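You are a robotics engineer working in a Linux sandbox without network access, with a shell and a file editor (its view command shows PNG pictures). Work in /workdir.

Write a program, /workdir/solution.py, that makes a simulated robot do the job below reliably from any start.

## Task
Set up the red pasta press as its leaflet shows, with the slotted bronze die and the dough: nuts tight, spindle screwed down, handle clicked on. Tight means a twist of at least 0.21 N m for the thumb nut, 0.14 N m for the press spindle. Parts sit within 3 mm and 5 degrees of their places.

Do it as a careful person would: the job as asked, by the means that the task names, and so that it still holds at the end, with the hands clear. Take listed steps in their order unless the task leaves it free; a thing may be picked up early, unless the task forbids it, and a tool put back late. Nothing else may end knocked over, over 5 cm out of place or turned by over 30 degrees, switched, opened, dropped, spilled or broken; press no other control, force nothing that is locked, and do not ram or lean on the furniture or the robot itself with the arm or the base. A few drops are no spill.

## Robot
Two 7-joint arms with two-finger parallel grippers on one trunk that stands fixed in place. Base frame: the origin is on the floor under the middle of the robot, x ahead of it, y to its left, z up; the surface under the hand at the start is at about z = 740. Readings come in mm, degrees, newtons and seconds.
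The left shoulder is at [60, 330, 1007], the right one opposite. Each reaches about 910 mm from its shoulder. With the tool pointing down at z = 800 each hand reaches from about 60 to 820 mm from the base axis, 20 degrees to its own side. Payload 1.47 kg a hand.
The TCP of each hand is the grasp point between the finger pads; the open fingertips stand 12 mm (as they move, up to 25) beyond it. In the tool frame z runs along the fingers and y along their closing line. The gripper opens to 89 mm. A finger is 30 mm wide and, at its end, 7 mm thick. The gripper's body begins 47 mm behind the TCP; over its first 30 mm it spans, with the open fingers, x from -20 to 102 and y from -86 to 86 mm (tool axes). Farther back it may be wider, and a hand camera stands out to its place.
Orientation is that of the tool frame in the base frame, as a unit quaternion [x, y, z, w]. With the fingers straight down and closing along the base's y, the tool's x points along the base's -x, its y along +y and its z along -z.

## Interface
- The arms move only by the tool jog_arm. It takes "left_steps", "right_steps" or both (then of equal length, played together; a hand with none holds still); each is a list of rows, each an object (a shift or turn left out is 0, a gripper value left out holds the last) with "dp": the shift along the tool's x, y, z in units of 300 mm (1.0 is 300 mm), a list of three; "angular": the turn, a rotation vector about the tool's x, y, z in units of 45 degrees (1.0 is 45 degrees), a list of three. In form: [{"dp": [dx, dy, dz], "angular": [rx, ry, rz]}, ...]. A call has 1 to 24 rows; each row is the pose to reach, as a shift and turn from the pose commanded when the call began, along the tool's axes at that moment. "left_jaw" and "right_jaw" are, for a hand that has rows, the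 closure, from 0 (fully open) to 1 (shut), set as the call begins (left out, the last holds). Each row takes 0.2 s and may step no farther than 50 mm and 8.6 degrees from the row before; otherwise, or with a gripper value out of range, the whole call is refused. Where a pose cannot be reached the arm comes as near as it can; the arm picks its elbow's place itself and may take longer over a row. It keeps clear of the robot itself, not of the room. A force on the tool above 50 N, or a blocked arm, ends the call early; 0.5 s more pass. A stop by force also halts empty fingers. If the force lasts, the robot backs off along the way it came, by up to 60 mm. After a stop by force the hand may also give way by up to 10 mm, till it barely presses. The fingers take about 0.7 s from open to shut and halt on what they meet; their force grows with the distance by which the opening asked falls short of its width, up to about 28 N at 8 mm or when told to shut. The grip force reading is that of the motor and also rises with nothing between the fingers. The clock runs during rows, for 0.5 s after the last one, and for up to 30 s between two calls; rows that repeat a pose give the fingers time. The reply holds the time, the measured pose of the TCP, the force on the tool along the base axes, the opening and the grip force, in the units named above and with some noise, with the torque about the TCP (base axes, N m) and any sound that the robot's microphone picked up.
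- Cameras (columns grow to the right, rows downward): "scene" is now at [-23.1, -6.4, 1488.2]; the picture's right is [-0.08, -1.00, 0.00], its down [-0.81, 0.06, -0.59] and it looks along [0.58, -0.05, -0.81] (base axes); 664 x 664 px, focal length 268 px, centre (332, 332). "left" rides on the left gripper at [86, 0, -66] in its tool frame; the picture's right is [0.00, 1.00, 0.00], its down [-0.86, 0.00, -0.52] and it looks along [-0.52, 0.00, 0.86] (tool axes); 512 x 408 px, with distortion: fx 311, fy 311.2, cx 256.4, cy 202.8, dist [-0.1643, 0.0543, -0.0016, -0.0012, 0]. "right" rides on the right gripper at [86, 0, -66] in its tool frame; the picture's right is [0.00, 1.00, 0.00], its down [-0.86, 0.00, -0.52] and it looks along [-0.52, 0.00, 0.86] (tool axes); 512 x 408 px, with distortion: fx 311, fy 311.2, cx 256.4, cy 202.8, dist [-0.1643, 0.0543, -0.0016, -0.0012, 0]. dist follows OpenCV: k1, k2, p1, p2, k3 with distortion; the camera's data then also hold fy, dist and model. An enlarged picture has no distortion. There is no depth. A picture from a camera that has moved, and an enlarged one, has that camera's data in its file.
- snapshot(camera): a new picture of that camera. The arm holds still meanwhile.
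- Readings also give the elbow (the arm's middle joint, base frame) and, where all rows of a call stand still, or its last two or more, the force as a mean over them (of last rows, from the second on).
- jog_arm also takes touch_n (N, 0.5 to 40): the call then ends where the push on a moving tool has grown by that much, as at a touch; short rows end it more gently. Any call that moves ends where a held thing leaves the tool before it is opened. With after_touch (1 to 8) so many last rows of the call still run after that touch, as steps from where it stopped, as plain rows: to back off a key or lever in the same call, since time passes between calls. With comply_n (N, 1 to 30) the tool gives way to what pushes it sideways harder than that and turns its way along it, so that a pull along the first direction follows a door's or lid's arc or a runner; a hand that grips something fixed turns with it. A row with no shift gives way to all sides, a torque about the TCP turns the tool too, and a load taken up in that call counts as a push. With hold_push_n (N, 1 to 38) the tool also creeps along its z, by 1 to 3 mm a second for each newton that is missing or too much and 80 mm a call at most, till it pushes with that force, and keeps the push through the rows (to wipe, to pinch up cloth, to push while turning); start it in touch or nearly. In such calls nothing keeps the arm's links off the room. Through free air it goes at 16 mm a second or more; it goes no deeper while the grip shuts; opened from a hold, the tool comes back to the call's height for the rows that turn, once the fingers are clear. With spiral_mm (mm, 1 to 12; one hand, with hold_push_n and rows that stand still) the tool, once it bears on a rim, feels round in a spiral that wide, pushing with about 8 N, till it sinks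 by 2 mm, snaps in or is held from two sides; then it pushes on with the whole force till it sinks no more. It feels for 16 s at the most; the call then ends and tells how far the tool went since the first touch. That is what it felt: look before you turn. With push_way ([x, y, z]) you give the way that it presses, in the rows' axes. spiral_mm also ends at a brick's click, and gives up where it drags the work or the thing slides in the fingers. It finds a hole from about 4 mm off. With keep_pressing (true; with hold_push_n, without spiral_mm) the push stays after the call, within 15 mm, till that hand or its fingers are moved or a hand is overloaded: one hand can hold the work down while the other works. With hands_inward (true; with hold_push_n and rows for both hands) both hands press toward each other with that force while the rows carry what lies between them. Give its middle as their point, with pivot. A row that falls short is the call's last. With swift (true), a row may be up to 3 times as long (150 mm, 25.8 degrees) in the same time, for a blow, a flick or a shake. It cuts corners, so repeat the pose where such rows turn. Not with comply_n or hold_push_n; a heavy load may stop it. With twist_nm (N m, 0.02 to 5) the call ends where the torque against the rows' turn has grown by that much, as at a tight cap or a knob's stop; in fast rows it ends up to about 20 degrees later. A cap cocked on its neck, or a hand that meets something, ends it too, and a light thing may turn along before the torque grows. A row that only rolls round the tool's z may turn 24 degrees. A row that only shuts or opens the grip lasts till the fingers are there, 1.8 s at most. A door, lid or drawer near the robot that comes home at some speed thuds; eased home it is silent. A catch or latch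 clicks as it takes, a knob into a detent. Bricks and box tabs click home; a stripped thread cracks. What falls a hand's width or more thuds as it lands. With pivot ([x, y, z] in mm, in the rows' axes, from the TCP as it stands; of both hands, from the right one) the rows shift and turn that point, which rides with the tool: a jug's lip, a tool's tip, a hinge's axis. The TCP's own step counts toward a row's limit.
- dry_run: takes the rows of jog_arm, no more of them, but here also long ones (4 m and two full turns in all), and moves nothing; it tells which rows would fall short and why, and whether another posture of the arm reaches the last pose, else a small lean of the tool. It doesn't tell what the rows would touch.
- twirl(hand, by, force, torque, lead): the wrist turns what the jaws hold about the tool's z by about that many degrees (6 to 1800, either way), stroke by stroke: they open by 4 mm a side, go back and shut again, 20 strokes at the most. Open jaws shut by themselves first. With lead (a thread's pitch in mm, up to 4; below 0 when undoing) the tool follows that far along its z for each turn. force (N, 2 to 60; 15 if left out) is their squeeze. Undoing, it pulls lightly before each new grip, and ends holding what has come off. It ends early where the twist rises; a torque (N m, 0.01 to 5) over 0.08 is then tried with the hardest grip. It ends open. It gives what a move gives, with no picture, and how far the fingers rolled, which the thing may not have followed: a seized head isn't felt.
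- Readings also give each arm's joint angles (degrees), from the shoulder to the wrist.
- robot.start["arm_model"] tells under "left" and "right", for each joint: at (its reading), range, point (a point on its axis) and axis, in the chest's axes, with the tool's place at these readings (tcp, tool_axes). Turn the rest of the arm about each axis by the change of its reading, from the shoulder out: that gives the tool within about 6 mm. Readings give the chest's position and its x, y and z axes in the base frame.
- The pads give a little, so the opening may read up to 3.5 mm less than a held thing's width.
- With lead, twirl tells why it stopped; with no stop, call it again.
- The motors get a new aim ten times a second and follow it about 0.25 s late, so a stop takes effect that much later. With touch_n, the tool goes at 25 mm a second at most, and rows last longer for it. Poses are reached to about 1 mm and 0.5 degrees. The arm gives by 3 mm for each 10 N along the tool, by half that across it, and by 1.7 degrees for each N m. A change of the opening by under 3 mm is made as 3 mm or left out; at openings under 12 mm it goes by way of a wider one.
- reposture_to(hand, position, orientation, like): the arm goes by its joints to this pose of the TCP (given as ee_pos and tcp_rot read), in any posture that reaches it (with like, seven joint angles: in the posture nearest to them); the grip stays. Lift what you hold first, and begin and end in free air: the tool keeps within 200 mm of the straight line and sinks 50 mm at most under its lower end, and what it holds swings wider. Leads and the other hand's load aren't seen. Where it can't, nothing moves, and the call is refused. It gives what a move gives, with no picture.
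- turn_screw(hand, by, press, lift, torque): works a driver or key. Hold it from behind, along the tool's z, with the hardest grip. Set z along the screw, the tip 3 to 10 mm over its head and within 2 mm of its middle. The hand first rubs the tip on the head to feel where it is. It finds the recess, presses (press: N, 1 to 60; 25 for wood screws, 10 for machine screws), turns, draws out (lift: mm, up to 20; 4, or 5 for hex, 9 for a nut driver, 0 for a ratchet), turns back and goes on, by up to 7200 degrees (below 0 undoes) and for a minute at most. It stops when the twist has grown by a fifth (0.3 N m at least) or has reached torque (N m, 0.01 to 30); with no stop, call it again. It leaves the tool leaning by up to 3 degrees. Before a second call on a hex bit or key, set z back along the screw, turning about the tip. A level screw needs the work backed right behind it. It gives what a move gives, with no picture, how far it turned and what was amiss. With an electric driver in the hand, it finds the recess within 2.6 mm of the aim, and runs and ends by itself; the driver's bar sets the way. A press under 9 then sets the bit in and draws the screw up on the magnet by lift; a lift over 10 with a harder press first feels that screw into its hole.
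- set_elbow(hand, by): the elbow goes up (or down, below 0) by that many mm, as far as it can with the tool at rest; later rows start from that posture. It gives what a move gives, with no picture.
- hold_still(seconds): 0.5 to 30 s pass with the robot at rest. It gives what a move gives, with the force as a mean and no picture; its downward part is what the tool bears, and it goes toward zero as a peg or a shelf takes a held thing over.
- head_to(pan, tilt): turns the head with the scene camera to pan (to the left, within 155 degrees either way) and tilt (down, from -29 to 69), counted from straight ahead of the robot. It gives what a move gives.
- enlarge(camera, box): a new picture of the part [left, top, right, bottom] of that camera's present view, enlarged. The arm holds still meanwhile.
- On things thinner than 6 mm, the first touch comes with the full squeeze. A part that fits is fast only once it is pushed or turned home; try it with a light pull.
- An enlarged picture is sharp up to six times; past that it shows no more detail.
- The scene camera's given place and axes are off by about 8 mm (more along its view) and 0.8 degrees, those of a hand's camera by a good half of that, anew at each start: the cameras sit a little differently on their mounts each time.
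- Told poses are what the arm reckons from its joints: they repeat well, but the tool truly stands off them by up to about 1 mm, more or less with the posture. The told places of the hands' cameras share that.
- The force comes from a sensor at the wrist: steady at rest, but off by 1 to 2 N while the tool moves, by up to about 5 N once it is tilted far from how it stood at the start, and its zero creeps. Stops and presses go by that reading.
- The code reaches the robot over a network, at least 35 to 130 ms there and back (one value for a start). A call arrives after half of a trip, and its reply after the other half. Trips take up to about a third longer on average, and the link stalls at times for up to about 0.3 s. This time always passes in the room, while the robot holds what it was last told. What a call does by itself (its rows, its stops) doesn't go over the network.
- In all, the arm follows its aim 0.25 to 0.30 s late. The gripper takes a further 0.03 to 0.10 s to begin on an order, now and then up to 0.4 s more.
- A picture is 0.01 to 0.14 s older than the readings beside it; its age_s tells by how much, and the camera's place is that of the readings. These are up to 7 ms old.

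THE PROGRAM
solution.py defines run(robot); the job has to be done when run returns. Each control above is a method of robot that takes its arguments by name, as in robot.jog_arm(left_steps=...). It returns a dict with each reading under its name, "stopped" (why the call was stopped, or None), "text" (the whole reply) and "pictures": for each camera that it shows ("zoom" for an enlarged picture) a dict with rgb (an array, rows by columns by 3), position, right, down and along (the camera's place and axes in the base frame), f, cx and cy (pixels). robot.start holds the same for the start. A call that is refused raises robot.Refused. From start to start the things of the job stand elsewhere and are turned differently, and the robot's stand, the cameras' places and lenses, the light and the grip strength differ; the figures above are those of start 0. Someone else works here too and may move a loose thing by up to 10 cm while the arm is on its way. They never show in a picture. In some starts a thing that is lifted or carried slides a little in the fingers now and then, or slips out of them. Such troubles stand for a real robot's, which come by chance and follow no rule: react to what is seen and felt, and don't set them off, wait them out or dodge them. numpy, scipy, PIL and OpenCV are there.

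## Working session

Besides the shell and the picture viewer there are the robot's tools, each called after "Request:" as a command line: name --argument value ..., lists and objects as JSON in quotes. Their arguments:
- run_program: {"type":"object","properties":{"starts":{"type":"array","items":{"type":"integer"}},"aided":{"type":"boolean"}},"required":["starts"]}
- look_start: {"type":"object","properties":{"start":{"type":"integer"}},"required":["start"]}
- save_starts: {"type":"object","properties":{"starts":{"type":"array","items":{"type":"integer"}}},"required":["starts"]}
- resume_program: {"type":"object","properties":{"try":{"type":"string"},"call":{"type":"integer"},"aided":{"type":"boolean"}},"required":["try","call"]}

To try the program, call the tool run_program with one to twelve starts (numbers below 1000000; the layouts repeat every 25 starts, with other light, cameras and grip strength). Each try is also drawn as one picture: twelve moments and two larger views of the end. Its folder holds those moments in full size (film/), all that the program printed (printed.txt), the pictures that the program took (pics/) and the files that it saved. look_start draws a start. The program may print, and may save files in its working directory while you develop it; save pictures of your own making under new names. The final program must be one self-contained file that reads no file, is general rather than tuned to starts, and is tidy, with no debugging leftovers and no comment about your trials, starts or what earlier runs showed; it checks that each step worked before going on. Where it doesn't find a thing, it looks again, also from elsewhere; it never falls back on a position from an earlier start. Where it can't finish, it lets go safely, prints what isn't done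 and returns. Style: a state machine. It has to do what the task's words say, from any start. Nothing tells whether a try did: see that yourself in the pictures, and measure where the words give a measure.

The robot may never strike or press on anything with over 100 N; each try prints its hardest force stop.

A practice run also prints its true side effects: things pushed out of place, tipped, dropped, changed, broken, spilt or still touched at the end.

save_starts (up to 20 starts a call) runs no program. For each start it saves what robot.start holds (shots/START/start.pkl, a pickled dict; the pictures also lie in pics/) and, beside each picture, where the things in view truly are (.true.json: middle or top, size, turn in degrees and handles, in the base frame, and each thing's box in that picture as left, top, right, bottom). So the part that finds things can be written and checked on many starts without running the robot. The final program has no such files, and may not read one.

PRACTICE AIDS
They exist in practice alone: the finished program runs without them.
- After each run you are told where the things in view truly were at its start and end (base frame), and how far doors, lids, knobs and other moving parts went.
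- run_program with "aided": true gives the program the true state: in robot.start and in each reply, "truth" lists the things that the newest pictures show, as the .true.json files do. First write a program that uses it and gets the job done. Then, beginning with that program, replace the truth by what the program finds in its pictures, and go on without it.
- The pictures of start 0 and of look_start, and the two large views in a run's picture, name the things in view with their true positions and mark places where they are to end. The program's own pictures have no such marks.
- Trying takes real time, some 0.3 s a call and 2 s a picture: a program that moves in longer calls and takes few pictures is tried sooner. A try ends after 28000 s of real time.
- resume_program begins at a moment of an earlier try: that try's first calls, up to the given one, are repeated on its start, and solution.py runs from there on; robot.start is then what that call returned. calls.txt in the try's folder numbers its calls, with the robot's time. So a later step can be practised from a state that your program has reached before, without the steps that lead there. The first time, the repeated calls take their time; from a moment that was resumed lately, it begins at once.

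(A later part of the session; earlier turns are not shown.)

```bash
cd /workdir/dev; cat src/40_arm.py src/45_table.py src/50_plan.py
```

```text
# ---------------------------------------------------------------- the arms

DOWN = pose(turn=(0, 180, 0))
CAMERA = np.array([86.0, 0.0, -66.0])
OPEN = 88.9


def tool_pose(coords):
    """The tool's pose from its position, its lean about x and y, and its yaw."""
    return pose(coords[:3], (*coords[3:5], 0)) @ spun(coords[5]) @ DOWN


def gap(A, B):
    """The distance and the angle between two poses."""
    return norm(A[:3, 3] - B[:3, 3]), norm(turn_of(inv(A) @ B))


class Arm:
    """One arm with its gripper and camera."""

    UPPER, FORE, WRIST, OFFSET = 297.7, 351.2, 247.0, 76.0
    SPAN, THICK = 644.0, 62.0

    def __init__(self, robot, side):
        self.robot, self.side, self.sign = robot, side, 1 if side == 'left' else -1
        self.shoulder = np.add(robot.start['chest position'], (60, 330 * self.sign, 0))
        self.camera = Camera()
        self.heard = ''
        self.note(robot.start)
        self.aim = self.tcp

    def note(self, reply):
        turn = Rotation.from_quat(reply[self.side + '_tcp_rot']).as_rotvec(degrees=True)
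        self.tcp = pose(reply[self.side + '_ee_pos'], turn)
        self.width = reply[self.side + '_gripper_width']
        self.force = np.array(reply[self.side + '_force'])
        self.torque = np.array(reply[self.side + '_torque'])
        self.heard += ''.join(line for line in reply['text'].splitlines() if line.startswith('heard'))
        self.reply = reply  # dev

    def forearm(self, T):
        """For a tool pose: the wrist joint's place, seen from the shoulder, and the forearm's direction."""
        z = T[:3, 2]
        line = T[:3, 3] - self.WRIST * z - self.shoulder
        line = line - self.OFFSET * unit(line - (line @ z) * z)
        span = norm(line)
        droop = np.arccos(min(1.0, (span ** 2 + self.FORE ** 2 - self.UPPER ** 2) / (2 * span * self.FORE)))
        slope = np.arcsin(line[2] / span) - droop
        return line, np.append(unit(line[:2]) * np.cos(slope), np.sin(slope))

    def posture(self, T):
        """For a tool pose: the reach to spare, the wrist's roll, and its bend down from the forearm."""
        line, way = self.forearm(T)
        bend = np.degrees(np.arcsin(way[2]) - np.arcsin(T[2, 2].clip(-1, 1)))
        return self.SPAN - norm(line), heading(-way @ T[:3, :2]) % 360, bend

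    def clearance(self, T, points, obstacles, enough=15.0):
        """How far these points of the tool, its wrist and the forearm keep from the obstacles."""
        line, way = self.forearm(T)
        bones = np.vstack([moved(T, np.outer((-195, -225, -255), UP)),
                           self.shoulder + line - np.outer((0, 50, 100, 150, 200), way)])
        return min(obstacles.clearance(moved(T, points), enough),
                   obstacles.clearance(bones, enough + self.THICK) - self.THICK)

    def reaches(self, T):
        spare, roll, bend = self.posture(T)
        return spare >= 0 and 22 < roll < 338 and bend > 10

    def within_reach(self, T):
        """T, leaned away from the shoulder as far as the reach demands."""
        outward = unit(np.cross(T[:3, 3] - self.shoulder, UP))
        for _ in range(12):
            spare = self.posture(T)[0]
            if spare >= 0:
                break
            T = about(T[:3, 3], outward * (0.1 - spare / 4.5)) @ T
        return T

    def coords(self, T):
        """Position, lean and yaw of T, the yaw counted on without a jump inside the wrist's range."""
        lean = swing(-UP, T[:3, 2])
        yaw = heading(-(pose(turn=-lean) @ T)[:3, 0])
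        rough = heading(T[:3, 3] - self.shoulder) + self.posture(T)[1]
        return np.r_[T[:3, 3], lean[:2], rough + (yaw - rough + 180) % 360 - 180]

    def play(self, poses, opening=None, **options):
        """Runs the tool through the poses. Tells whether a touch or a twist ended the move."""
        if opening is not None:
            options[self.side + '_jaw'] = float(np.clip(1 - opening / OPEN, 0, 1))
        poses = list(poses) + [poses[-1]] * 2
        while poses:
            part, poses = poses[:20], poses[20:]
            steps = [inv(self.aim) @ T for T in part]
            rows = [{'dp': (S[:3, 3] / 300).tolist(), 'angular': (turn_of(S) / 45).tolist()} for S in steps]
            reply = self.robot.jog_arm(**{self.side + '_steps': rows}, **options)
            self.note(reply)
            stop = reply['stopped'] or ''
            if stop or 'short by' in reply['text']:
                self.aim = self.tcp
                if 'asked' in stop:
                    return True
                log('   text:', [l for l in reply['text'].splitlines() if not l.startswith(('left_', 'right_', 'chest', 'head '))])  # dev
                raise Trouble(stop or 'the arm fell short')
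            self.aim = part[-1]
        self.aim = self.tcp
        return False

    def straight(self, goal, step=12.0, **options):
        """Moves along a line, by at most step mm a row."""
        distance, angle = gap(self.aim, goal)
        start, end = self.coords(self.aim), self.coords(goal)
        shares = np.linspace(0, 1, int(max(distance / step, angle / min(step / 2, 7.0))) + 2)[1:]
        return self.play([tool_pose(start + share * (end - start)) for share in shares], **options)

    def settle_on(self, goal):
        """Takes out what is left between the tool and a goal close by."""
        for _ in range(3):
            distance, angle = gap(self.tcp, goal)
            if distance < 0.25 and angle < 0.25:
                break
            self.straight(goal, 5.0)

    def set_jaws(self, opening):
        try:
            self.play([self.aim] * 2, opening)
        except Trouble as trouble:
            if 'left the tool' not in str(trouble):
                raise
            self.play([self.aim] * 2)

    def view(self, picture):
        return View(picture, self.camera, [s.at(self.tcp) for s in finger_solids(self.width)])

    def look(self):
        return self.view(self.robot.snapshot(camera=self.side)['pictures'][self.side])

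    def look_closer(self, wide, points, margin=8.0):
        """An enlarged view of the part of the wide view that holds these points."""
        uv = wide.project(points)
        border = margin * wide.focal[0] / norm(points.mean(0) - wide.eye)
        low = np.clip(uv.min(0) - border, 0, wide.size - 60)
        high = np.clip(uv.max(0) + border, low + 60, wide.size)
        reply = self.robot.enlarge(camera=self.side, box=np.r_[low, high].astype(int).tolist())
        return self.view(reply['pictures']['zoom'])


# ---------------------------------------------------------------- the table

SHAPES = {'press': PRESS, 'block': BLOCK, 'spare die': SPARE_DIE, 'die': DIE, 'bridge': BRIDGE,
          'piston': PISTON, 'handle': HANDLE, 'first nut': NUT, 'second nut': NUT, 'dough': DOUGH,
          'barrel': BARREL, 'spindle': SPINDLE}
# The heights at which a thing can rest, and how many places are tried on each.
FLOORS = ((TABLE, 16), (TABLE + 26, 5), (TABLE + 11.5, 3), (TABLE + 74, 3))
RESTING = (3, 3, 0, 0, 0, 3)
LEANING = (3, 3, 3, 6, 6, 4)
LIKELY, SURE = 0.07, 0.12


class Table:
    """What is known about the things on the table."""

    def __init__(self):
        self.things = {}
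        self.fixed = [box((100, 1200), (-900, 900), (TABLE - 200, TABLE))]
        self.atlas = self.clutter = None

    def solids(self, *without):
        return [s for name, T in self.things.items() if name not in without for s in SHAPES[name].at(T)]

    def obstacles(self, *without):
        return Solids(self.fixed + self.solids(*without))

    def learn(self, cameras, views):
        """From a first survey: the cameras' errors, the press, and the leaflets behind it."""
        points = calibrate_by_features(cameras, views)
        top = np.mgrid[330:600:15, -120:220:15, TABLE:TABLE + 1].reshape(3, -1).T
        for camera in cameras:
            camera.cast = np.median(np.vstack([sample(view.tones(), view.project(top))[view.shows(top)]
                                               for view in views if view.camera is camera]), axis=0)
        self.find('press', Atlas(views))
        if 'press' not in self.things:
            raise Trouble('the press is not to be seen')
        self.fixed[1:] = backdrop(points[(points[:, 0] > self.things['press'][0, 3] + 60)
                                         & (points[:, 2] > TABLE + 30) & (norm(points) < 1800)])

    def refine(self, cameras, views):
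        """Corrects the cameras' errors on the things that were found."""
        names = [name for name in self.things if SHAPES[name] is not SPINDLE]
        things = [[SHAPES[name], self.things[name]] for name in names]
        calibrate_by_shapes(cameras, views, things)
        self.things.update({name: T for name, (_, T) in zip(names, things)})

    def with_things(self, **things):
        """The table as it will be once these things have these poses."""
        future = copy.copy(self)
        future.things = {**self.things, **things}
        return future

    def take_stock(self, views, keep):
        """Finds everything anew, except the things to keep."""
        self.things = {name: self.things[name] for name in keep}
        self.atlas = Atlas(views, self.solids())
        for name in SHAPES:
            if name not in keep:
                self.find(name, self.atlas)
        busy = np.maximum(self.atlas.level(TABLE)['busy'], self.atlas.level(TABLE + 15)['busy']) > 0.5
        busy &= self.distance_map(TABLE + 10, Solids(self.solids())) >= 15
        self.clutter = distance_transform_edt(~binary_opening(busy, np.ones((7, 7)))) * Atlas.CELL

    def distance_map(self, z, solids, enough=15.0, atlas=None):
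        places = (atlas or self.atlas).places()
        points = np.c_[places.reshape(-1, 2), np.full(places[..., 0].size, z)]
        return solids.distances(points, enough).reshape(places.shape[:2])

    def find(self, name, atlas):
        """Looks for a thing in every way that it can rest, on the table and on other things."""
        shape, views, others, obstacles = SHAPES[name], atlas.views, self.solids(), self.obstacles()
        hits = [(0.0, None)]
        for tilt, (floor, count) in itertools.product(shape.tilts + shape.propped, FLOORS):
            allowed = ((self.distance_map(floor - 3, obstacles, 1, atlas) < 0)
                       & (self.distance_map(floor + 8, obstacles, 6, atlas) >= 6))
            for k, T in enumerate(atlas.candidates(shape, tilt, floor, allowed, count) if allowed.any() else ()):
                T = fit(views, shape, T, RESTING, others)
                if obstacles.clearance(moved(T, shape.hull)) > -13:
                    hits = sorted(hits + [(match(views, shape, T, others), T)], key=lambda hit: -hit[0])
                if k >= 2 and hits[0][0] > SURE:
                    break
            if hits[0][0] > SURE:
                break
        best, found = hits[0]
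        for _, T in [hit for hit in hits if hit[0] > best / 3][:3]:
            T = fit(views, shape, fit(views, shape, T, LEANING, others), LEANING, others)
            score = match(views, shape, T, others)
            if score > 1.4 * best and obstacles.clearance(moved(T, shape.hull)) > -3:
                best, found = score, T
        if best > LIKELY:
            self.things[name] = found
        log('  found', name, best, *(() if found is None else (moved(found, shape.middle), found[:3, 2])), hits[0][0])  # dev

    def from_clutter(self, points):
        """How far the low ones of these points keep from things of unknown shape."""
        cells = np.rint((points[points[:, 2] < TABLE + 40, :2] - self.atlas.low) / Atlas.CELL).astype(int)
        return self.clutter[tuple(np.clip(cells, 0, self.atlas.size - 1).T)].min(initial=99.0)

    def free_spot(self, name):
        """The roomiest place on the table that both hands reach with ease."""
        places = self.atlas.places()
        room = np.minimum(self.clutter, self.distance_map(TABLE + 10, Solids(self.solids(name)), 110))
        room = np.minimum(room, 110) - 0.05 * norm(places - (450, 0))
        room[(np.abs(places - (440, 0)) > (90, 150)).any(-1)] = -99
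        return np.append(places.reshape(-1, 2)[room.argmax()], TABLE)


def backdrop(points):
    """A slab behind the plane that most of these points lie on, if there is one."""
    if len(points) < 30:
        return []
    trios = points[np.random.default_rng(0).integers(len(points), size=(300, 3))]
    normals = unit(np.cross(trios[:, 1] - trios[:, 0], trios[:, 2] - trios[:, 0]))
    close = np.abs(np.einsum('tni,ti->tn', points - trios[:, :1], normals)) < 4
    inliers = points[close[np.argmax(close.sum(1) * (np.abs(normals[:, 0]) > 0.5))]]
    normal = np.linalg.svd(inliers - inliers.mean(0), full_matrices=False)[2][2]
    face = pose(inliers.mean(0), swing((1, 0, 0), normal * np.sign(normal[0])))
    return [box((0, 200), (-800, 800), (-200, 240)).at(face)]


# ---------------------------------------------------------------- planning

Hold = collections.namedtuple('Hold', 'cost part opening')
Transfer = collections.namedtuple('Transfer', 'cost arm grip pick place')
BACK = 45.0
MOST_LEAN = 50.0


def lean_of(T):
    return np.degrees(np.arccos(np.clip(-T[..., 2, 2], -1, 1)))


def stroke_room(arm, part, grip, most=300):
    """How far the arm can turn a part clockwise from this pose."""
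    for angle in range(10, most + 1, 10):
        if not arm.reaches(part @ spun(-angle) @ grip.tool):
            return angle - 10
    return most


class Station:
    """A place where a part is taken or left. It rates the ways of holding the part there.

    rise: how far the part has to go straight up. turn: the clockwise turn that is wanted there.
    """

    def __init__(self, table, name, poses, rise=20.0, turn=0):
        self.table, self.poses, self.rise, self.turn = table, np.array(poses), rise, turn
        self.obstacles = table.obstacles(name)
        self.known = {}

    def least_cost(self, grip):
        lean = lean_of(self.poses @ grip.tool).min()
        return lean / 15 if lean < MOST_LEAN else np.inf

    def best(self, arm, grip):
        """The best hold with this arm and grip; its cost is infinite if there is none."""
        key = arm.side, grip.tool.tobytes()
            best = Hold(np.inf, None, None)
            for cost, k in sorted((self.ease(arm, grip, part), k) for k, part in enumerate(self.poses)):
                for play, extra in ((16, 0.0), (7, 0.8)):
                    if cost + extra < best.cost:
                        opening = min(grip.width + play, OPEN)
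                        total = cost + extra + self.tightness(arm, self.poses[k] @ grip.tool, grip.width, opening)
                        best = Hold(total, self.poses[k], opening) if total < best.cost else best
            self.known[key] = best

    def ease(self, arm, grip, part):
        """The cost of the arm's posture."""
        tool = part @ grip.tool
        top = raised(self.rise) @ tool
        if lean_of(tool) > MOST_LEAN or not (arm.reaches(tool) and arm.reaches(top)):
            return np.inf
        spare, roll, _ = arm.posture(top)
        cost = lean_of(tool) / 15 + max(0, 12 - spare) / 8
        if self.turn:
            room = stroke_room(arm, part, grip, self.turn)
            return cost + 3 * (1 - room / self.turn) if room >= 40 else np.inf
        return cost + abs(roll - 180) / 300

    def tightness(self, arm, tool, width, opening):
        """The cost of what stands near the hand as it comes, shuts and goes."""
        shut, wide = hand_points(round(width)), hand_points(round(opening))
        if min(arm.clearance(tool, points, self.obstacles, 2) for points in (shut, wide)) < 1.2:
            return np.inf
        way = [(arm.within_reach(tool @ raised(-back)), wide) for back in (10, 25, BACK)]
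        way += [(arm.within_reach(raised(up) @ tool), shut) for up in (12, 30, 60)]
        room = min(arm.clearance(T, points, self.obstacles, 10) for T, points in way)
        if room < 2:
            return np.inf
        return (10 - room) / 2 + max(0, 8 - self.table.from_clutter(moved(tool, wide))) / 4


def plan_transfer(arms, choices, stations, limit=60.0):
    """The cheapest arm and grip that do at all these stations, with their holds, or None."""
    best = None
    for grip, arm in itertools.product(choices, arms):
        costs, holds = [station.least_cost(grip) for station in stations], []
        for k, station in enumerate(stations):
            if grip.cost + sum(costs) < limit:
                holds.append(station.best(arm, grip))
                costs[k] = holds[k].cost
        if grip.cost + sum(costs) < limit:
            limit = grip.cost + sum(costs)
            best = Transfer(limit, arm, grip, holds[0], holds[-1])
    return best


def cheapest(transfers):
    return min(filter(None, transfers), key=lambda transfer: transfer.cost, default=None)


def source(table, name):
    """The station where a part lies now."""
    return Station(table, name, SHAPES[name].alike(table.things[name]))


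def stopovers(table, name):
    """Stations for every way of laying a part down on a free spot."""
    shape, spot = SHAPES[name], pose(table.free_spot(name))
    return [Station(table, name, shape.alike(spot @ spun(yaw) @ shape.resting(tilt))) for tilt in shape.tilts
            for yaw in range(0, 360 if tilt % 180 else 180 if shape.folds else 1, 30)]


def headroom(T, points):
    """How far these points of the tool are above whatever may have been put on the table unseen."""
    return moved(T, points)[:, 2].min() - TABLE - 100


def sweep(arm, start, goal, points, obstacles):
    """Rows from start to goal, shorter where it is tight, and the least clearance on the way."""
    first, last = arm.coords(start), arm.coords(goal)
    length = max(norm((last - first)[:3]), 6 * norm((last - first)[3:]), 1e-3)
    share, rows, rooms = 0.0, [start], [arm.clearance(start, points, obstacles, 35)]
    while share < 1:
        step = np.clip(1.2 * min(rooms[-1], headroom(rows[-1], points) + 20), 6, 42) / length
        for _ in range(8):
            T = arm.within_reach(tool_pose(first + min(1.0, share + step) * (last - first)))
            if gap(rows[-1], T)[1] < 7.5:
                break
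            step *= 0.7
        share += step
        rows.append(T)
        rooms.append(arm.clearance(T, points, obstacles, 35))
    return rows, min(rooms)


def plan_route(arm, goal, points, obstacles):
    """Rows that go up, across and down to the goal, no higher than needed to pass well clear."""
    start, routes = arm.aim, []
    far = max(norm((goal - start)[:2, 3]), 2 * gap(start, goal)[1]) > 30
    lowest = max(T[2, 3] - far * min(0, headroom(T, points)) for T in (start, goal))
    for height in np.arange(lowest, max(lowest + 1, 1150), 25):
        over_start, over_goal = (arm.within_reach(raised(height - T[2, 3]) @ T) for T in (start, goal))
        routes.append((*sweep(arm, over_start, over_goal, points, obstacles), over_start, over_goal))
        if routes[-1][1] >= 25:
            break
    across, room, over_start, over_goal = max(routes, key=lambda route: route[1])
    up, room_up = sweep(arm, start, over_start, points, obstacles)
    down, room_down = sweep(arm, over_goal, goal, points, obstacles)
    if min(room, room_up, room_down) < min(0.0, arm.clearance(start, points, obstacles) - 2):
        log('   route', room, room_up, room_down)  # dev
        raise Trouble('there is no clear way')
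    return (up[1:] if over_start[2, 3] > start[2, 3] + 1 else []) + across + down[1:]
```

```bash
cd /workdir/dev; cat src/60_job.py
```

```text
# ---------------------------------------------------------------- the job

# Heights of a part's foot over the table: where it meets the press (entry), where the hand's
# push ends (set), and where it sits when done (home). It is centred on its guide, x aside.
Step = collections.namedtuple('Step', 'name guide x entry set home spots lead twist', defaults=(0, 0))
NUT_SPOTS = [(raised(8), 28, (5.5, 3.5, 1.5, -0.5), 0)]
# The spindle is held by its collar. The other grips only serve to get it out of a tight place.
SPINDLE_SPOTS = (
    [(raised(55), 28, (10, 7, 5, 3), 0), (raised(28), 12, (5, 3), 3)]
    + [(pose((x, 0, z), (side, 0, 0)), width, depths, 3 + abs(x) / 8) for x in (0, -8, 8) for side in (90, -90)
       for z, width, depths in ((38, 76, (4, 1, -1.5)), (55, 14, (-7,)))]
    + [(pose((0, 0, 55), (skew, 0, 0)), 32, (7, 3), 4 + abs(skew) / 10) for skew in (15, -15, 28, -28)])
STEPS = [
    Step('die', 'press', 0, 79, 74, 74, [(raised(12), 50, (5, 3, 1), 0)]),
    Step('barrel', 'die', 0, 92, 82, 82, [(raised(50), 50, (14, 6), 0)]),
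    Step('dough', 'barrel', 0, 157, 128, 92, [(raised(40), 39, (8, 4, 0), 0)]),
    Step('piston', 'barrel', 0, 157, 142, 142,
         [(raised(22), 20, (4, 2, 0, -2), 0), (raised(5), 41, (3, 1), 3)]),
    Step('bridge', 'press', 0, 201, 175, 175,
         [(pose((x, 0, 7)), 28, (5, 3, 1, -1), (x / 22) ** 2) for x in (0, -20, 20, -40, 40, -58, 58)]),
    Step('first nut', 'press', POST, 201, 196, 189, NUT_SPOTS, 1.25, 0.3),
    Step('second nut', 'press', -POST, 201, 196, 189, NUT_SPOTS, 1.25, 0.3),
    Step('spindle', 'bridge', 0, 189, 186, 170, SPINDLE_SPOTS, 4.0, 0.2),
    Step('handle', 'spindle', 0, 246, 237, 235, [(raised(12), 26, (8, 5, 2), 0)]),
]
DOUGH_SQUEEZE = 33.5
# Camera places, yaws and leans of the left hand's survey; the right hand mirrors them.
SURVEY = [((400, 80, 1160), 10, 0), ((540, 30, 1160), 90, -10), ((450, 190, 1140), 170, -31),
          ((690, 190, 1145), 170, -31), ((690, 10, 1145), 150, -31), ((500, 0, 1140), 170, -25),
          ((600, 300, 1130), 270, 0)]
# Where to aim next when a part lands on a rim: along and across the camera's line of sight.
AIMS = [(0, 0), (1.2, 0), (-1.2, 0), (0, 1.2), (0, -1.2), (2.4, 0), (-2.4, 0),
        (1.5, 1.5), (-1.5, -1.5), (1.5, -1.5), (-1.5, 1.5)]
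IN_HAND = (2, 0.3, 1.5, 0.3, 3, 0.3)
SEEN = 0.07
MOST_TROUBLES, MOST_FETCHES = 8, 14


@functools.lru_cache(maxsize=None)
def grips_for(name):
    return grips(SHAPES[name], next(step.spots for step in STEPS if step.name == name))


class Job:
    """The state machine. Each state is a method that returns the next state."""

    def __init__(self, robot):
        self.arms = [Arm(robot, 'left'), Arm(robot, 'right')]
        self.table = Table()
        self.done, self.fastened = 0, False
        self.name, self.arm = STEPS[0].name, self.arms[0]
        self.grip = self.transfer = self.then = None
        self.troubles = self.fetches = self.surveys = 0

    def run(self):
        state = self.survey
        while state:
            log(max(a.reply['t'] for a in self.arms), state.__name__, self.name)  # dev
            try:
                state = state()
            except Trouble as trouble:
                print(f'{self.name}: {trouble}')
                self.troubles += 1
                state = self.recover if self.troubles < MOST_TROUBLES else self.give_up

    @property
    def step(self):
        return STEPS[self.done]

    @property
    def shape(self):
        return SHAPES[self.name]

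    def choices(self, name):
        """The grips for a part. After repeated troubles, others than the plainest get their turn."""
        dice = np.random.default_rng(self.fetches)
        return [grip._replace(cost=grip.cost + 2 * max(0, self.troubles - 1) * dice.random())
                for grip in grips_for(name)]

    def goal(self, step, height, guide=None):
        """The pose of a part in the press, with its foot at this height."""
        things = self.table.things
        guide = things[step.guide] if guide is None else guide
        yaw = heading((guide if step.guide == 'press' else things['press'])[:, 0])
        return pose((*guide[:2, 3], TABLE + height), (0, 0, yaw)) @ pose((step.x, 0, 0))

    def press_station(self):
        step = self.step
        return Station(self.table, step.name, self.shape.alike(self.goal(step, step.set)),
                       step.entry + 12 - step.set, turn=120 if self.shape is SPINDLE else 0)

    def sits(self, part, highest):
        """Whether this pose of the present part is upright in its place, its foot no higher than that."""
        step = self.step
        offsets = [(inv(self.goal(step, 0)) @ T) for T in self.shape.alike(part)]
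        offset = max(offsets, key=lambda T: T[0, 0])
        return (norm(moved(offset, self.shape.middle)[:2]) < (4.5 if self.shape is DOUGH else 2.8)
                and step.home - 2.5 < offset[2, 3] < highest + 2.5 and norm(swing(offset[:3, 2], UP)) < 5
                and (not self.shape.folds or abs(heading(offset[:, 0])) < 4))

    def held_pose(self):
        return self.arm.tcp @ inv(self.grip.tool)

    def travel(self, arm, goal, opening=None):
        """Takes a hand, with what it holds, to a goal clear of everything."""
        carrying = self.grip is not None and arm is self.arm
        points = hand_points(round(arm.width if opening is None else opening))
        if carrying:
            points = np.vstack([points, moved(inv(self.grip.tool), self.shape.hull)])
        obstacles = self.table.obstacles(*[self.name] * carrying)
        arm.play(plan_route(arm, arm.within_reach(goal), points, obstacles), opening)

    def park(self, arm):
        goal = tool_pose((380, 380 * arm.sign, 1130, 0, 0, 180))
        if gap(arm.tcp, goal)[0] > 20:
            self.travel(arm, goal)

    def use(self, arm):
        """Makes this the working arm, with the other one out of the way."""
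        self.park(self.arms[arm is self.arms[0]])
        self.arm = arm

    def close_views(self, *things):
        """A wide and an enlarged view of these (shape, pose) pairs from where the hand is."""
        wide = self.arm.look()
        return [wide, self.arm.look_closer(wide, np.vstack([moved(T, shape.hull) for shape, T in things]))]

    def grasp(self, hold, grip):
        """Comes down over the part from BACK above it and shuts the fingers. Gives the grip that it got."""
        arm, tool = self.arm, hold.part @ grip.tool
        arm.straight(arm.within_reach(tool @ raised(-BACK + 8)), 8.0)
        if arm.straight(tool, 4.0, touch_n=4):
            if gap(arm.tcp, tool)[0] > 3.5:
                self.let_go(hold.opening)
                raise Trouble('the fingers met something on the way in')
            arm.straight(raised(1.5) @ arm.tcp)
        grip = grip._replace(tool=inv(hold.part) @ arm.tcp)
        arm.set_jaws(DOUGH_SQUEEZE if self.shape is DOUGH else 0)
        log('   grasp', gap(arm.tcp, tool)[0], 'w', arm.width, arm.reply[arm.side + '_finger_force'], arm.force)  # dev
        if not self.holds(grip):
            self.let_go(hold.opening)
            raise Trouble('the fingers did not shut on it')
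        return grip

    def holds(self, grip):
        if self.shape is DOUGH:
            return DOUGH_SQUEEZE + 0.6 < self.arm.width < grip.width + 2
        return grip.width - 6 < self.arm.width < grip.width + 3

    def let_go(self, opening):
        """Opens the fingers and draws them back; the part stays where it is."""
        self.grip = None
        self.arm.set_jaws(opening)
        self.arm.straight(self.arm.within_reach(self.arm.tcp @ raised(-BACK)), 8.0)

    def measure_grip(self, views):
        """Finds how the part sits in the fingers. Tells whether it was seen there."""
        shape, tool, others = self.shape, self.arm.tcp, self.table.solids(self.name)
        believed = self.held_pose()
        part = fit(views, shape, believed, IN_HAND, others, tool)
        score = match(views[1:], shape, part, others)
        for tilt in () if score > 2 * SEEN else (0, -10, 10, -20, 20, -32, 32):
            start = about(moved(tool, (0, 0, 15)), tool[:3, 1] * tilt) @ believed
            other = fit(views, shape, start, IN_HAND, others, tool, reach=12.0)
            if (other_score := match(views[1:], shape, other, others)) > 1.2 * score:
                part, score = other, other_score
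        log('   in hand', score, (moved(part, shape.middle) - moved(believed, shape.middle)) @ tool[:3, :3], turn_of(part @ inv(believed)) @ tool[:3, :3], 'w', self.arm.width, self.arm.force)  # dev
        if score > SEEN:
            self.grip = self.grip._replace(tool=inv(part) @ tool)
        return score > SEEN and self.holds(self.grip)

    def start(self, name, transfer, then):
        """Sets out to carry a part."""
        self.name, self.transfer, self.then = name, transfer, then
        t = transfer  # dev
        log('   plan', name, t.arm.side, then.__name__, 'cost', float(t.grip.cost), t.pick.cost, t.place.cost, 'w', t.grip.width, t.pick.opening, t.place.opening, t.arm.coords(t.pick.part @ t.grip.tool).round(), t.arm.coords(t.place.part @ t.grip.tool).round())  # dev
        return self.fetch

    # The states.

    def survey(self):
        """Photographs the table from many sides and finds all that is loose on it."""
        table, step, views = self.table, self.step, []
        shift = 25 * np.array([np.sin(self.surveys * 2.4), np.sin(self.surveys * 1.3), self.done > 6])
        self.name, self.surveys = step.name, self.surveys + 1
        for arm in self.arms:
            self.use(arm)
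            for place, yaw, pitch in SURVEY:
                T = spun(yaw * arm.sign) @ pose(turn=(0, -pitch, 0)) @ DOWN
                self.travel(arm, pose(np.multiply(place, (1, arm.sign, 1)) + shift - moved(T, CAMERA)) @ T, OPEN)
                views.append(arm.look())
        cameras, keep = [arm.camera for arm in self.arms], ['press'] + [step.name for step in STEPS[:self.done]]
        if 'press' not in table.things:
            table.learn(cameras, views)
            table.take_stock(views, keep)
            table.refine(cameras, views)
            log('  cameras', *[c.error for c in cameras], self.table.things['press'][:3, 3], heading(self.table.things['press'][:, 0]))  # dev
            return self.make_room
        others = [s for name in keep for s in SHAPES[name].at(table.things[name])]
        tries = [fit(views, self.shape, self.goal(step, height), LEANING, others)
                 for height in np.arange(step.home, step.entry + 4, 4)]
        score, part = max(((match(views, self.shape, T, others), T) for T in tries), key=lambda hit: hit[0])
        log('  in press', score, part[:3, 3] - self.goal(step, step.home)[:3, 3], part[:3, 2])  # dev
        if score > SURE:
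            table.things[step.name] = part
            keep.append(step.name)
        table.take_stock(views, keep)
        return self.fasten if score > SURE and self.sits(part, step.set) else self.make_room

    def make_room(self):
        """Lays a part aside early if it will be hard to get at in its turn, or else what hems it in."""
        table = future = self.table
        loose = [step for step in STEPS[self.done:] if step.name in table.things]
        names = [step.name for step in loose]
        for step in loose:
            later = plan_transfer(self.arms, grips_for(step.name), [source(future, step.name)])
            if not later or later.cost > 8:
                near = {name: gap(table.things[name], table.things[step.name])[0] for name in names}
                for name in [step.name] if later else sorted((n for n in names if near[n] < 130), key=near.get):
                    here, limit = source(table, name), later.cost - 3 if later else 60.0
                    aside = cheapest(plan_transfer(self.arms, self.choices(name), [here, stop], limit)
                                     for stop in stopovers(table, name))
                    if aside:
                        return self.start(name, aside, self.put_down)
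            future = future.with_things(**{step.name: self.goal(step, step.home, table.things['press'])})
        return self.choose

    def choose(self):
        """Plans how to bring the next part to the press, by way of a free spot if that is easier."""
        name, table = self.step.name, self.table
        self.name = name
        if name not in table.things:
            raise Trouble('it is not to be seen')
        choices, here, press = self.choices(name), source(table, name), self.press_station()
        best, then = plan_transfer(self.arms, choices, [here, press]), self.seat
        limit = best.cost - 3 if best else 60.0
        for stop in stopovers(table, name) if limit > 2 else ():
            onward = plan_transfer(self.arms, choices, [stop, press], limit)
            first = onward and plan_transfer(self.arms, choices, [here, stop], limit - onward.cost)
            if first:
                best, then, limit = first, self.put_down, first.cost + onward.cost
        if not best:
            raise Trouble('no hand can get at it')
        return self.start(name, best, then)

    def fetch(self):
        """Goes over the part, makes sure that it is still there, grips and lifts it."""
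        name, shape, (_, arm, grip, pick, _) = self.name, self.shape, self.transfer
        self.fetches, self.fastened = self.fetches + 1, False
        if self.fetches > MOST_FETCHES:
            return self.give_up
        self.use(arm)
        self.travel(arm, pick.part @ grip.tool @ raised(-BACK), pick.opening)
        views, others = self.close_views((shape, pick.part)), self.table.solids(name)
        part = fit(views, shape, pick.part, RESTING, others, reach=6.0)
        score = match(views[1:], shape, part, others)
        log('   look', score, part[:3, 3] - pick.part[:3, 3], turn_of(part @ inv(pick.part)))  # dev
        if score < SEEN:
            raise Trouble('it is not where it was')
        self.table.things[name] = part
        self.grip = self.grasp(pick._replace(part=part), grip)
        arm.straight(raised(20) @ arm.tcp, 6.0)
        return self.then

    def put_down(self):
        """Lays the part on the free spot, to take it again later, with another grip or hand."""
        arm, place = self.arm, self.transfer.place
        self.travel(arm, raised(25) @ place.part @ self.grip.tool)
        self.measure_grip(self.close_views((self.shape, self.held_pose())))
        tool = place.part @ self.grip.tool
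        if not arm.reaches(tool) or arm.clearance(tool, hand_points(OPEN), self.table.obstacles(self.name)) < 0:
            tool = raised(-25) @ arm.tcp
        arm.settle_on(raised(20) @ tool)
        arm.straight(raised(-6) @ tool, 2.0, touch_n=3)
        self.table.things[self.name] = place.part
        self.let_go(place.opening)
        return self.make_room

    def seat(self):
        """Lines the part up over its place and lowers it until it is in."""
        step, arm, place = self.step, self.arm, self.transfer.place
        above = raised(step.entry + 12 - step.set)
        self.travel(arm, above @ place.part @ self.grip.tool)
        for aim in AIMS:
            believed = self.held_pose()
            views = self.close_views((self.shape, believed), (self.shape, place.part))
            if not self.measure_grip(views):
                raise Trouble('it is not in the fingers as it should be')
            if np.any(np.array(gap(believed, self.held_pose())) > (4, 5)):
                return self.rethink
            others = self.table.solids(step.name, step.guide) + self.shape.at(self.held_pose())
            guide = fit(views, SHAPES[step.guide], self.table.things[step.guide], (1, 1, 0, 0, 0, 0), others)
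            across = arm.tcp[:3, 1]
            shift = (self.goal(step, step.set, guide) - place.part)[:3, 3]
            shift += aim[0] * np.cross(across, UP) + aim[1] * across
            tool = pose(shift) @ place.part @ self.grip.tool
            arm.settle_on(raised(step.entry + 3 - step.set) @ tool)
            touched = arm.straight(raised(0 if self.shape is DOUGH else -4) @ tool, 2.0, touch_n=3)
            short = self.held_pose()[2, 3] - TABLE - step.set
            log('   seat', aim, guide[:2, 3] - self.table.things[step.guide][:2, 3], touched, 'short', short, arm.force)  # dev
            if short < min(2.5, (step.entry - step.set) / 2):
                self.table.things[step.name] = pose(shift) @ place.part
                if self.shape is not SPINDLE:
                    self.let_go(place.opening)
                return self.fasten
            arm.straight(above @ tool, 6.0)
        raise Trouble('it does not go in')

    def rethink(self):
        """The part has shifted in the fingers: plans how to seat it as it is held now."""
        place = self.press_station().best(self.arm, self.grip)
        self.fetches += 1
        if place.part is None or self.fetches > MOST_FETCHES:
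            raise Trouble('it has shifted in the fingers')
        self.transfer = self.transfer._replace(place=place)
        return self.seat

    def fasten(self):
        if not self.fastened and self.step.lead:
            return self.screw
        return self.click if not self.fastened and self.shape is HANDLE else self.check

    def screw(self):
        """Turns the part down its thread, stroke by stroke, until it is tight."""
        step, table = self.step, self.table
        first, turned = table.things[step.name][:3, 3], 0.0

        def part_pose():
            return pose((*first[:2], max(TABLE + step.home, first[2] - step.lead * turned / 360)))

        if self.grip:
            part, grip, self.grip = self.held_pose(), self.grip, None
            turned += self.stroke(part, grip, 120)[0]
            self.let_go(self.transfer.place.opening)
        station = Station(table, step.name, self.shape.alike(pose((*first[:2], TABLE + step.home))),
                          step.set - step.home, turn=300)
        way = plan_transfer(self.arms, [grip for grip in self.choices(step.name) if grip.width == 28], [station])
        if not way:
            raise Trouble('no hand can turn it')
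        _, arm, grip, hold, _ = way
        start, angle = spun(heading(hold.part[:, 0])), stroke_room(arm, hold.part, grip)
        log('   screw', arm.side, hold.cost, float(grip.cost), angle, arm.coords(hold.part @ grip.tool).round())  # dev
        self.use(arm)
        self.travel(arm, part_pose() @ start @ grip.tool @ raised(-BACK), hold.opening)
        self.grasp(hold._replace(part=part_pose() @ start), grip)
        while turned < 360 * ((step.set - step.home) / step.lead + 3):
            by, self.fastened = self.stroke(part_pose() @ start, grip, angle)
            turned += by
            table.things[step.name] = part_pose()
            if self.fastened:
                self.let_go(hold.opening)
                return self.check
            arm.set_jaws(hold.opening)
            arm.play([part_pose() @ start @ spun(-a) @ grip.tool for a in np.linspace(by, 0, int(by / 7) + 2)])
            arm.settle_on(part_pose() @ start @ grip.tool)
            arm.set_jaws(0)
            if not self.holds(grip):
                raise Trouble('it is gone from its thread')
        raise Trouble('it does not get tight')

    def stroke(self, part, grip, most):
        """One clockwise stroke. Gives the angle turned, and whether the part got tight."""
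        arm, step, before = self.arm, self.step, self.arm.coords(self.arm.tcp)[5]
        angles = np.arange(7, min(most, stroke_room(arm, part, grip)) + 1, 7)
        sink = np.minimum(step.lead * angles / 360, part[2, 3] - TABLE - step.home)
        f0, t0 = arm.force, arm.torque  # dev
        tight = arm.play([raised(-s) @ part @ spun(-a) @ grip.tool for a, s in zip(angles, sink)], twist_nm=step.twist)
        log('   stroke', before - arm.coords(arm.tcp)[5], tight, part[2, 3] - TABLE, f0, t0, '->', arm.force, arm.torque, arm.heard)  # dev
        return before - arm.coords(arm.tcp)[5], tight

    def click(self):
        """Presses the handle down with the shut fingers until it snaps on."""
        top = self.table.things['handle']
        station = Station(self.table, 'handle', [top @ spun(yaw) for yaw in range(0, 360, 15)], rise=12.0)
        way = plan_transfer(self.arms, pushes(30), [station])
        if not way:
            raise Trouble('no hand can press on it')
        arm, tool = way.arm, way.pick.part @ way.grip.tool
        self.use(arm)
        self.travel(arm, raised(25) @ tool)
        arm.set_jaws(0)
        arm.settle_on(raised(10) @ tool)
        free, depth, arm.heard = arm.force, 0, ''
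        arm.straight(raised(-5) @ tool, 1.5, touch_n=3)
        while not arm.heard and depth < 20 and (arm.force - free)[2] < 44:
            arm.straight(raised(-1.2) @ arm.aim)
            depth += 1.2
            log('   push', arm.tcp[2, 3] - tool[2, 3], arm.force - free, arm.heard)  # dev
        arm.straight(raised(depth + 10) @ arm.aim, 5.0)
        if not arm.heard:
            raise Trouble('it does not click on')
        self.fastened = True
        return self.check

    def check(self):
        """Looks whether the part sits where it belongs."""
        step, arm, shape = self.step, self.arm, self.shape
        home, others = self.goal(step, step.home), self.table.solids(step.name)
        if gap(arm.tcp, home)[0] < 160:
            self.travel(arm, arm.tcp @ raised(-20), OPEN)
        else:
            self.travel(arm, tool_pose((*home[:2, 3], home[2, 3] + 130, 0, 0, 180)), OPEN)
        views = self.close_views((shape, home))
        part = fit(views, shape, home, (2, 2, 0, 0, 0, 2), others)
        score = match(views[1:], shape, part, others)
        log('   check', score, part[:3, 3] - home[:3, 3], turn_of(part @ inv(home))[2])  # dev
        if score < SEEN or not self.sits(part, step.home):
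            raise Trouble('it does not sit right')
        self.table.things[step.name] = part
        self.done, self.fastened = self.done + 1, False
        self.troubles = self.fetches = 0
        return self.choose if self.done < len(STEPS) else self.finish

    def recover(self):
        """Lays down what is still in the hand, then starts from a new look at the table."""
        arm = self.arm
        arm.play([arm.tcp])
        if self.grip and self.holds(self.grip):
            self.transfer = cheapest(plan_transfer([arm], [self.grip], [stop])
                                     for stop in stopovers(self.table, self.name))
            if self.transfer:
                return self.put_down
        self.grip = None
        arm.set_jaws(min(arm.width + 12, OPEN))
        return self.survey

    def give_up(self):
        print('Not done:', ', '.join(step.name for step in STEPS[self.done:]))

    def finish(self):
        for arm in self.arms:
            self.park(arm)
        print('The press is set up.')


def run(robot):
    Job(robot).run()
```

```bash
cd /workdir/dev; cat build.py hooks.py rec.py dv.py lg.sh t21.py; ls . ../runs
```

```text
import glob,sys
s=''.join(open(f).read() for f in sorted(glob.glob('/workdir/dev/src/*.py')))
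if 'final' in sys.argv: s=''.join(l for l in s.splitlines(True) if not l.rstrip().endswith('# dev'))
for a in sys.argv[1:]:
    if a.endswith('.py'): s+='\n\n'+open(a).read()
open('/workdir/solution.py','w').write(s); print(len(s.splitlines()),'lines')
import pickle, zlib, traceback
MOST_TROUBLES = 4
REC, _fit = [], fit
def _sol(ss): return [(s.place, s.half, s.colour, s.is_round, s.bore) for s in ss]
def fit(views, shape, T, doubt, others=(), axes=np.eye(4), reach=4.0):
    out = _fit(views, shape, T, doubt, others, axes, reach)
    if len(views) <= 3:
        REC.append(dict(state=traceback.extract_stack()[-2].name, name=[k for k, v in SHAPES.items() if v is shape][0], T=T, out=out,
            doubt=doubt, others=_sol(others), axes=axes, reach=reach, t=ROBOT.t,
            views=[(zlib.crc32(np.ascontiguousarray(v.rgb).tobytes()), v.camera.error, v.camera.cast, _sol(v.fingers)) for v in views]))
    return out
class Spy:
    def __init__(self, robot): self.robot, self.start, self.Refused, self.n, self.t = robot, robot.start, robot.Refused, 0, 0
    def __getattr__(self, name):
        def call(**k):
            self.n += 1; r = getattr(self.robot, name)(**k); self.t = r.get('t', self.t); return r
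        return call
_out = open('log.txt', 'w')
def log(*a):
    _out.write(' '.join(str(np.round(np.asarray(x, float), 2).tolist() if isinstance(x, (np.ndarray, float, np.floating)) else x) for x in a) + ('' if str(a[0]).startswith(' ') else f'  [call {ROBOT.n}]') + '\n'); _out.flush()
_print = print
def print(*a): log('  !!', *a); _print('%.0f' % ROBOT.t, *a)
def run(robot):
    global ROBOT
    ROBOT = Spy(robot)
    try: Job(ROBOT).run()
    finally: pickle.dump(REC, open('rec.pkl', 'wb'))
from dv import *
import zlib,functools
def solids(l): return [Solid(*x) for x in l]
@functools.lru_cache(None)
def pics(run):
    out={}
    for f in sorted(glob.glob(f'/workdir/runs/{run}/pics/*.png')):
        out[zlib.crc32(np.array(Image.open(f).convert('RGB')).tobytes())]=f
    return out
def records(run,state=None,name=None,first=True):
    R=pickle.load(open(f'/workdir/runs/{run}/rec.pkl','rb')); out=[]; seen=set()
    for r in R:
        if (state and r['state'] not in state.split(',')) or (name and r['name'] not in name.split(',')): continue
        k=(r['views'][0][0],r['state'],r['name'])
        if first and k in seen: continue
        seen.add(k); r['run']=run; out.append(r)
    return out
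def views(r):
    vs=[]
    for h,e,c,f in r['views']:
        C=cam(e); C.cast=c; v=View(data.load(pics(r['run'])[h]),C,solids(f)); v.file=pics(r['run'])[h]; vs.append(v)
    return vs
def draw(r,T=None,k=-1,S=1,gain=1.0,label=''):
    v=views(r)[k]; im=np.ascontiguousarray(overlay(v,[(SHAPES[r['name']],r['out'] if T is None else T)],S,gain,solids(r['others'])))
    cv2.putText(im,f"{r['run'][4:]} {r['state'][:7]} {r['t']:.0f} {label}",(4,16),0,.55,(0,255,255),1,cv2.LINE_AA); return im
import glob,sys,time,pickle
sys.path.insert(0,'/workdir/dev')
for f in sorted(glob.glob('/workdir/dev/src/*.py')): exec(compile(open(f).read(),f,'exec'))
import data
from PIL import Image
np.set_printoptions(precision=2, suppress=True, linewidth=200)
MOUNT=np.eye(4); MOUNT[:3,:3]=np.array([[0,1,0],[-.8561,0,-.5168],[-.5168,0,.8561]]).T; MOUNT[:3,3]=(86,0,-66)
def mk(pic,cam,w=88.9,base=None):
    v=View(pic,cam,[]); b=v if base is None else base
    v.tool=b.told@inv(MOUNT); v.fingers=[s.at(v.tool) for s in finger_solids(w)]; return v
def cam(e):
    c=Camera(); c.error=np.array(e,float); return c
def overlay(v,items,S=2,gain=1.3,others=(),crop=None,rot=False):
    im=cv2.resize(np.clip(255*(v.rgb/255.*gain)**.7,0,255).astype(np.uint8),None,fx=S,fy=S,interpolation=cv2.INTER_CUBIC)
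    for sh,T in items:
        t=Trace(v,sh,T,2,list(others))
        if len(t.points):
            for u in (t.uv+.5)*S-.5: cv2.circle(im,(int(round(u[0]*8)),int(round(u[1]*8))),7,(0,255,0),-1,cv2.LINE_AA,3)
    if crop is not None:
        u=(v.project(crop[0])*S).astype(int); h=crop[1]; im=np.pad(im,((h,h),(h,h),(0,0))); u=np.clip(u,0,np.array(im.shape[1::-1])-2*h); im=im[u[1]:u[1]+2*h,u[0]:u[0]+2*h]
    return im[::-1,::-1] if rot else im
def sheet(ims,cols,out='/tmp/m.png'):
    h=max(i.shape[0] for i in ims); w=max(i.shape[1] for i in ims)
    W=np.zeros((h*((len(ims)+cols-1)//cols),w*cols,3),np.uint8)
    for k,i in enumerate(ims): W[(k//cols)*h:(k//cols)*h+i.shape[0],(k%cols)*w:(k%cols)*w+i.shape[1]]=i
    Image.fromarray(W).save(out)
def P(run,n): return data.load(glob.glob(f'/workdir/runs/{run}/pics/{n:03d}_*.png')[0])
def scene(s):
    e,th,pts=pickle.load(open('/workdir/dev/cal.pkl','rb'))[s]; S=data.survey(s); C={k:cam(e[k]) for k in S}
    vs=[mk(p,C[k]) for k in S for p in S[k]]; G=np.mgrid[330:760:15,-150:250:15].reshape(2,-1).T; G=np.c_[G,np.full(len(G),740.)]
    for c in C.values(): c.cast=np.median(np.vstack([sample(v.tones(),v.project(G[v.shows(G)])) for v in vs if v.camera is c]),0)
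    return C,vs,[[globals()[n],T] for n,T in th],pts
#!/bin/bash
f=$(find /workdir/runs/$1 -name log.txt | head -1); grep -v '^  found' $f | sed 's/\.0\([], ]\)/\1/g; s/, /,/g' | cut -c1-${2:-190}
from dv import *
E=pickle.load(open('cal.pkl','rb'))
class Lines(Shape):
    def __init__(s,segs):
        s.solids=[box((500,501),(0,1),(0,1))]; s.step=1.5; P=[];Tn=[];K=[];U=[]
        tip=np.array([0,88.9/2,fingertip(88.9)])
        for k,(a,b) in enumerate(segs):
            a,b=np.array(a,float)+tip,np.array(b,float)+tip
            for m in (1,-1):
                for u in spread(0,1,1.5/norm(b-a)): P.append((a+u*(b-a))*(1,m,1)); Tn.append(unit(b-a)*(1,m,1)); K.append(k); U.append(u)
        s.points,s.tangents,s.K,s.U=map(np.array,(P,Tn,K,U))
segs=np.array([[(14,7.7,-2),(14,7.7,-11)],[(14,3,-1),(14,6.5,-1)],[(11,.5,-2),(-11,.5,-2)],[(-13.5,.5,-5),(-13.5,.5,-34)],[(9,12.5,-14),(9,12.5,-34)]],float)
free=[1,2,1,1,1]
V=[]
for s in range(13):
    for k,S in data.survey(s).items():
        v=mk(S[0],cam(E[s][0][k])); v.rgb=np.mean([p['rgb'] for p in S],0); v.fingers=[]; V.append(v)
def meas(v,L,T,reach):
    t=Trace(v,L,T,reach,[]); P=moved(T,L.points); idx=[int(np.argmin(norm(P-p))) for p in t.points]
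    # silhouette: strongest step
    k=t.steps[:,1:-1].argmax(1)+1; r=np.arange(len(k)); b,p,a=t.steps[r,k-1],t.steps[r,k],t.steps[r,k+1]
    return t,np.array(idx),t.offsets[k]+t.pitch*np.clip(.5*(b-a)/np.minimum(b-2*p+a,-1e-6),-1,1)
for it in range(4):
    L=Lines(segs); res=[[] for _ in segs]
    for v in V:
        t,idx,off=meas(v,L,v.tool,3.0)
        for k in range(len(segs)):
            m=L.K[idx]==k; sl=(t.slope@v.tool[:3,:3])[m,free[k]]*(np.sign(L.points[idx][m,1]) if free[k]==1 else 1)
            d=off[m]/sl; u=L.U[idx][m]; sg=np.sign(L.points[idx][m,1])
            res[k].append([np.mean([np.median(d[h&(sg==q)]) if (h&(sg==q)).any() else np.nan for q in (1,-1)]) for h in (u<.5,u>=.5)])
    for k in range(len(segs)):
        m=np.nanmedian(res[k],0); print(k,m,np.nanstd(res[k],0),end=' | '); segs[k,:,free[k]]+=m.mean()
        if it==3: print()
    print()
print(segs.tolist())
L=Lines(segs); ims=[]
for v in V[::3][:8]:
    Lm=L; Lm.middle=np.zeros(3); X=fit([v],L,v.tool,(3,3,3,.3,.3,.3),(),v.tool); print((X-v.tool)[:3,3]@v.tool[:3,:3],edge_score([v],L,X))
    ims.append(overlay(v,[(L,X)],2)[440:])
sheet(ims,2)
.:
build.py
cal.pkl
data.py
dv.py
hooks.py
kin.py
last.sh
lg.sh
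lib0.py
mont.py
rec.py
src
stock0.pkl
stock1.pkl
stock10.pkl
stock11.pkl
stock12.pkl
stock2.pkl
stock3.pkl
stock4.pkl
stock5.pkl
stock6.pkl
stock7.pkl
stock8.pkl
stock9.pkl
survey0.py
t1.py
t10.py
t11.py
t12.py
t13.py
t14.py
t15.py
t16.py
t17.py
t18.py
t19.py
t2.py
t20.py
t21.py
t3.py
t4.py
t5.py
t6.py
t7.py
t8.py
t9.py
vis0.py

../runs:
002_start0
003_start0
004_start0
005_start0
006_start0
007_start0
008_start0
009_start0
010_start0
011_start0
012_start0
013_start0
014_start0
015_start0
016_start1
017_start0
017_start10
017_start11
017_start12
017_start2
017_start3
017_start4
017_start5
017_start6
017_start7
017_start8
017_start9
018_start0
018_start7
019_start0
019_start1
019_start2
019_start4
019_start5
019_start7
```

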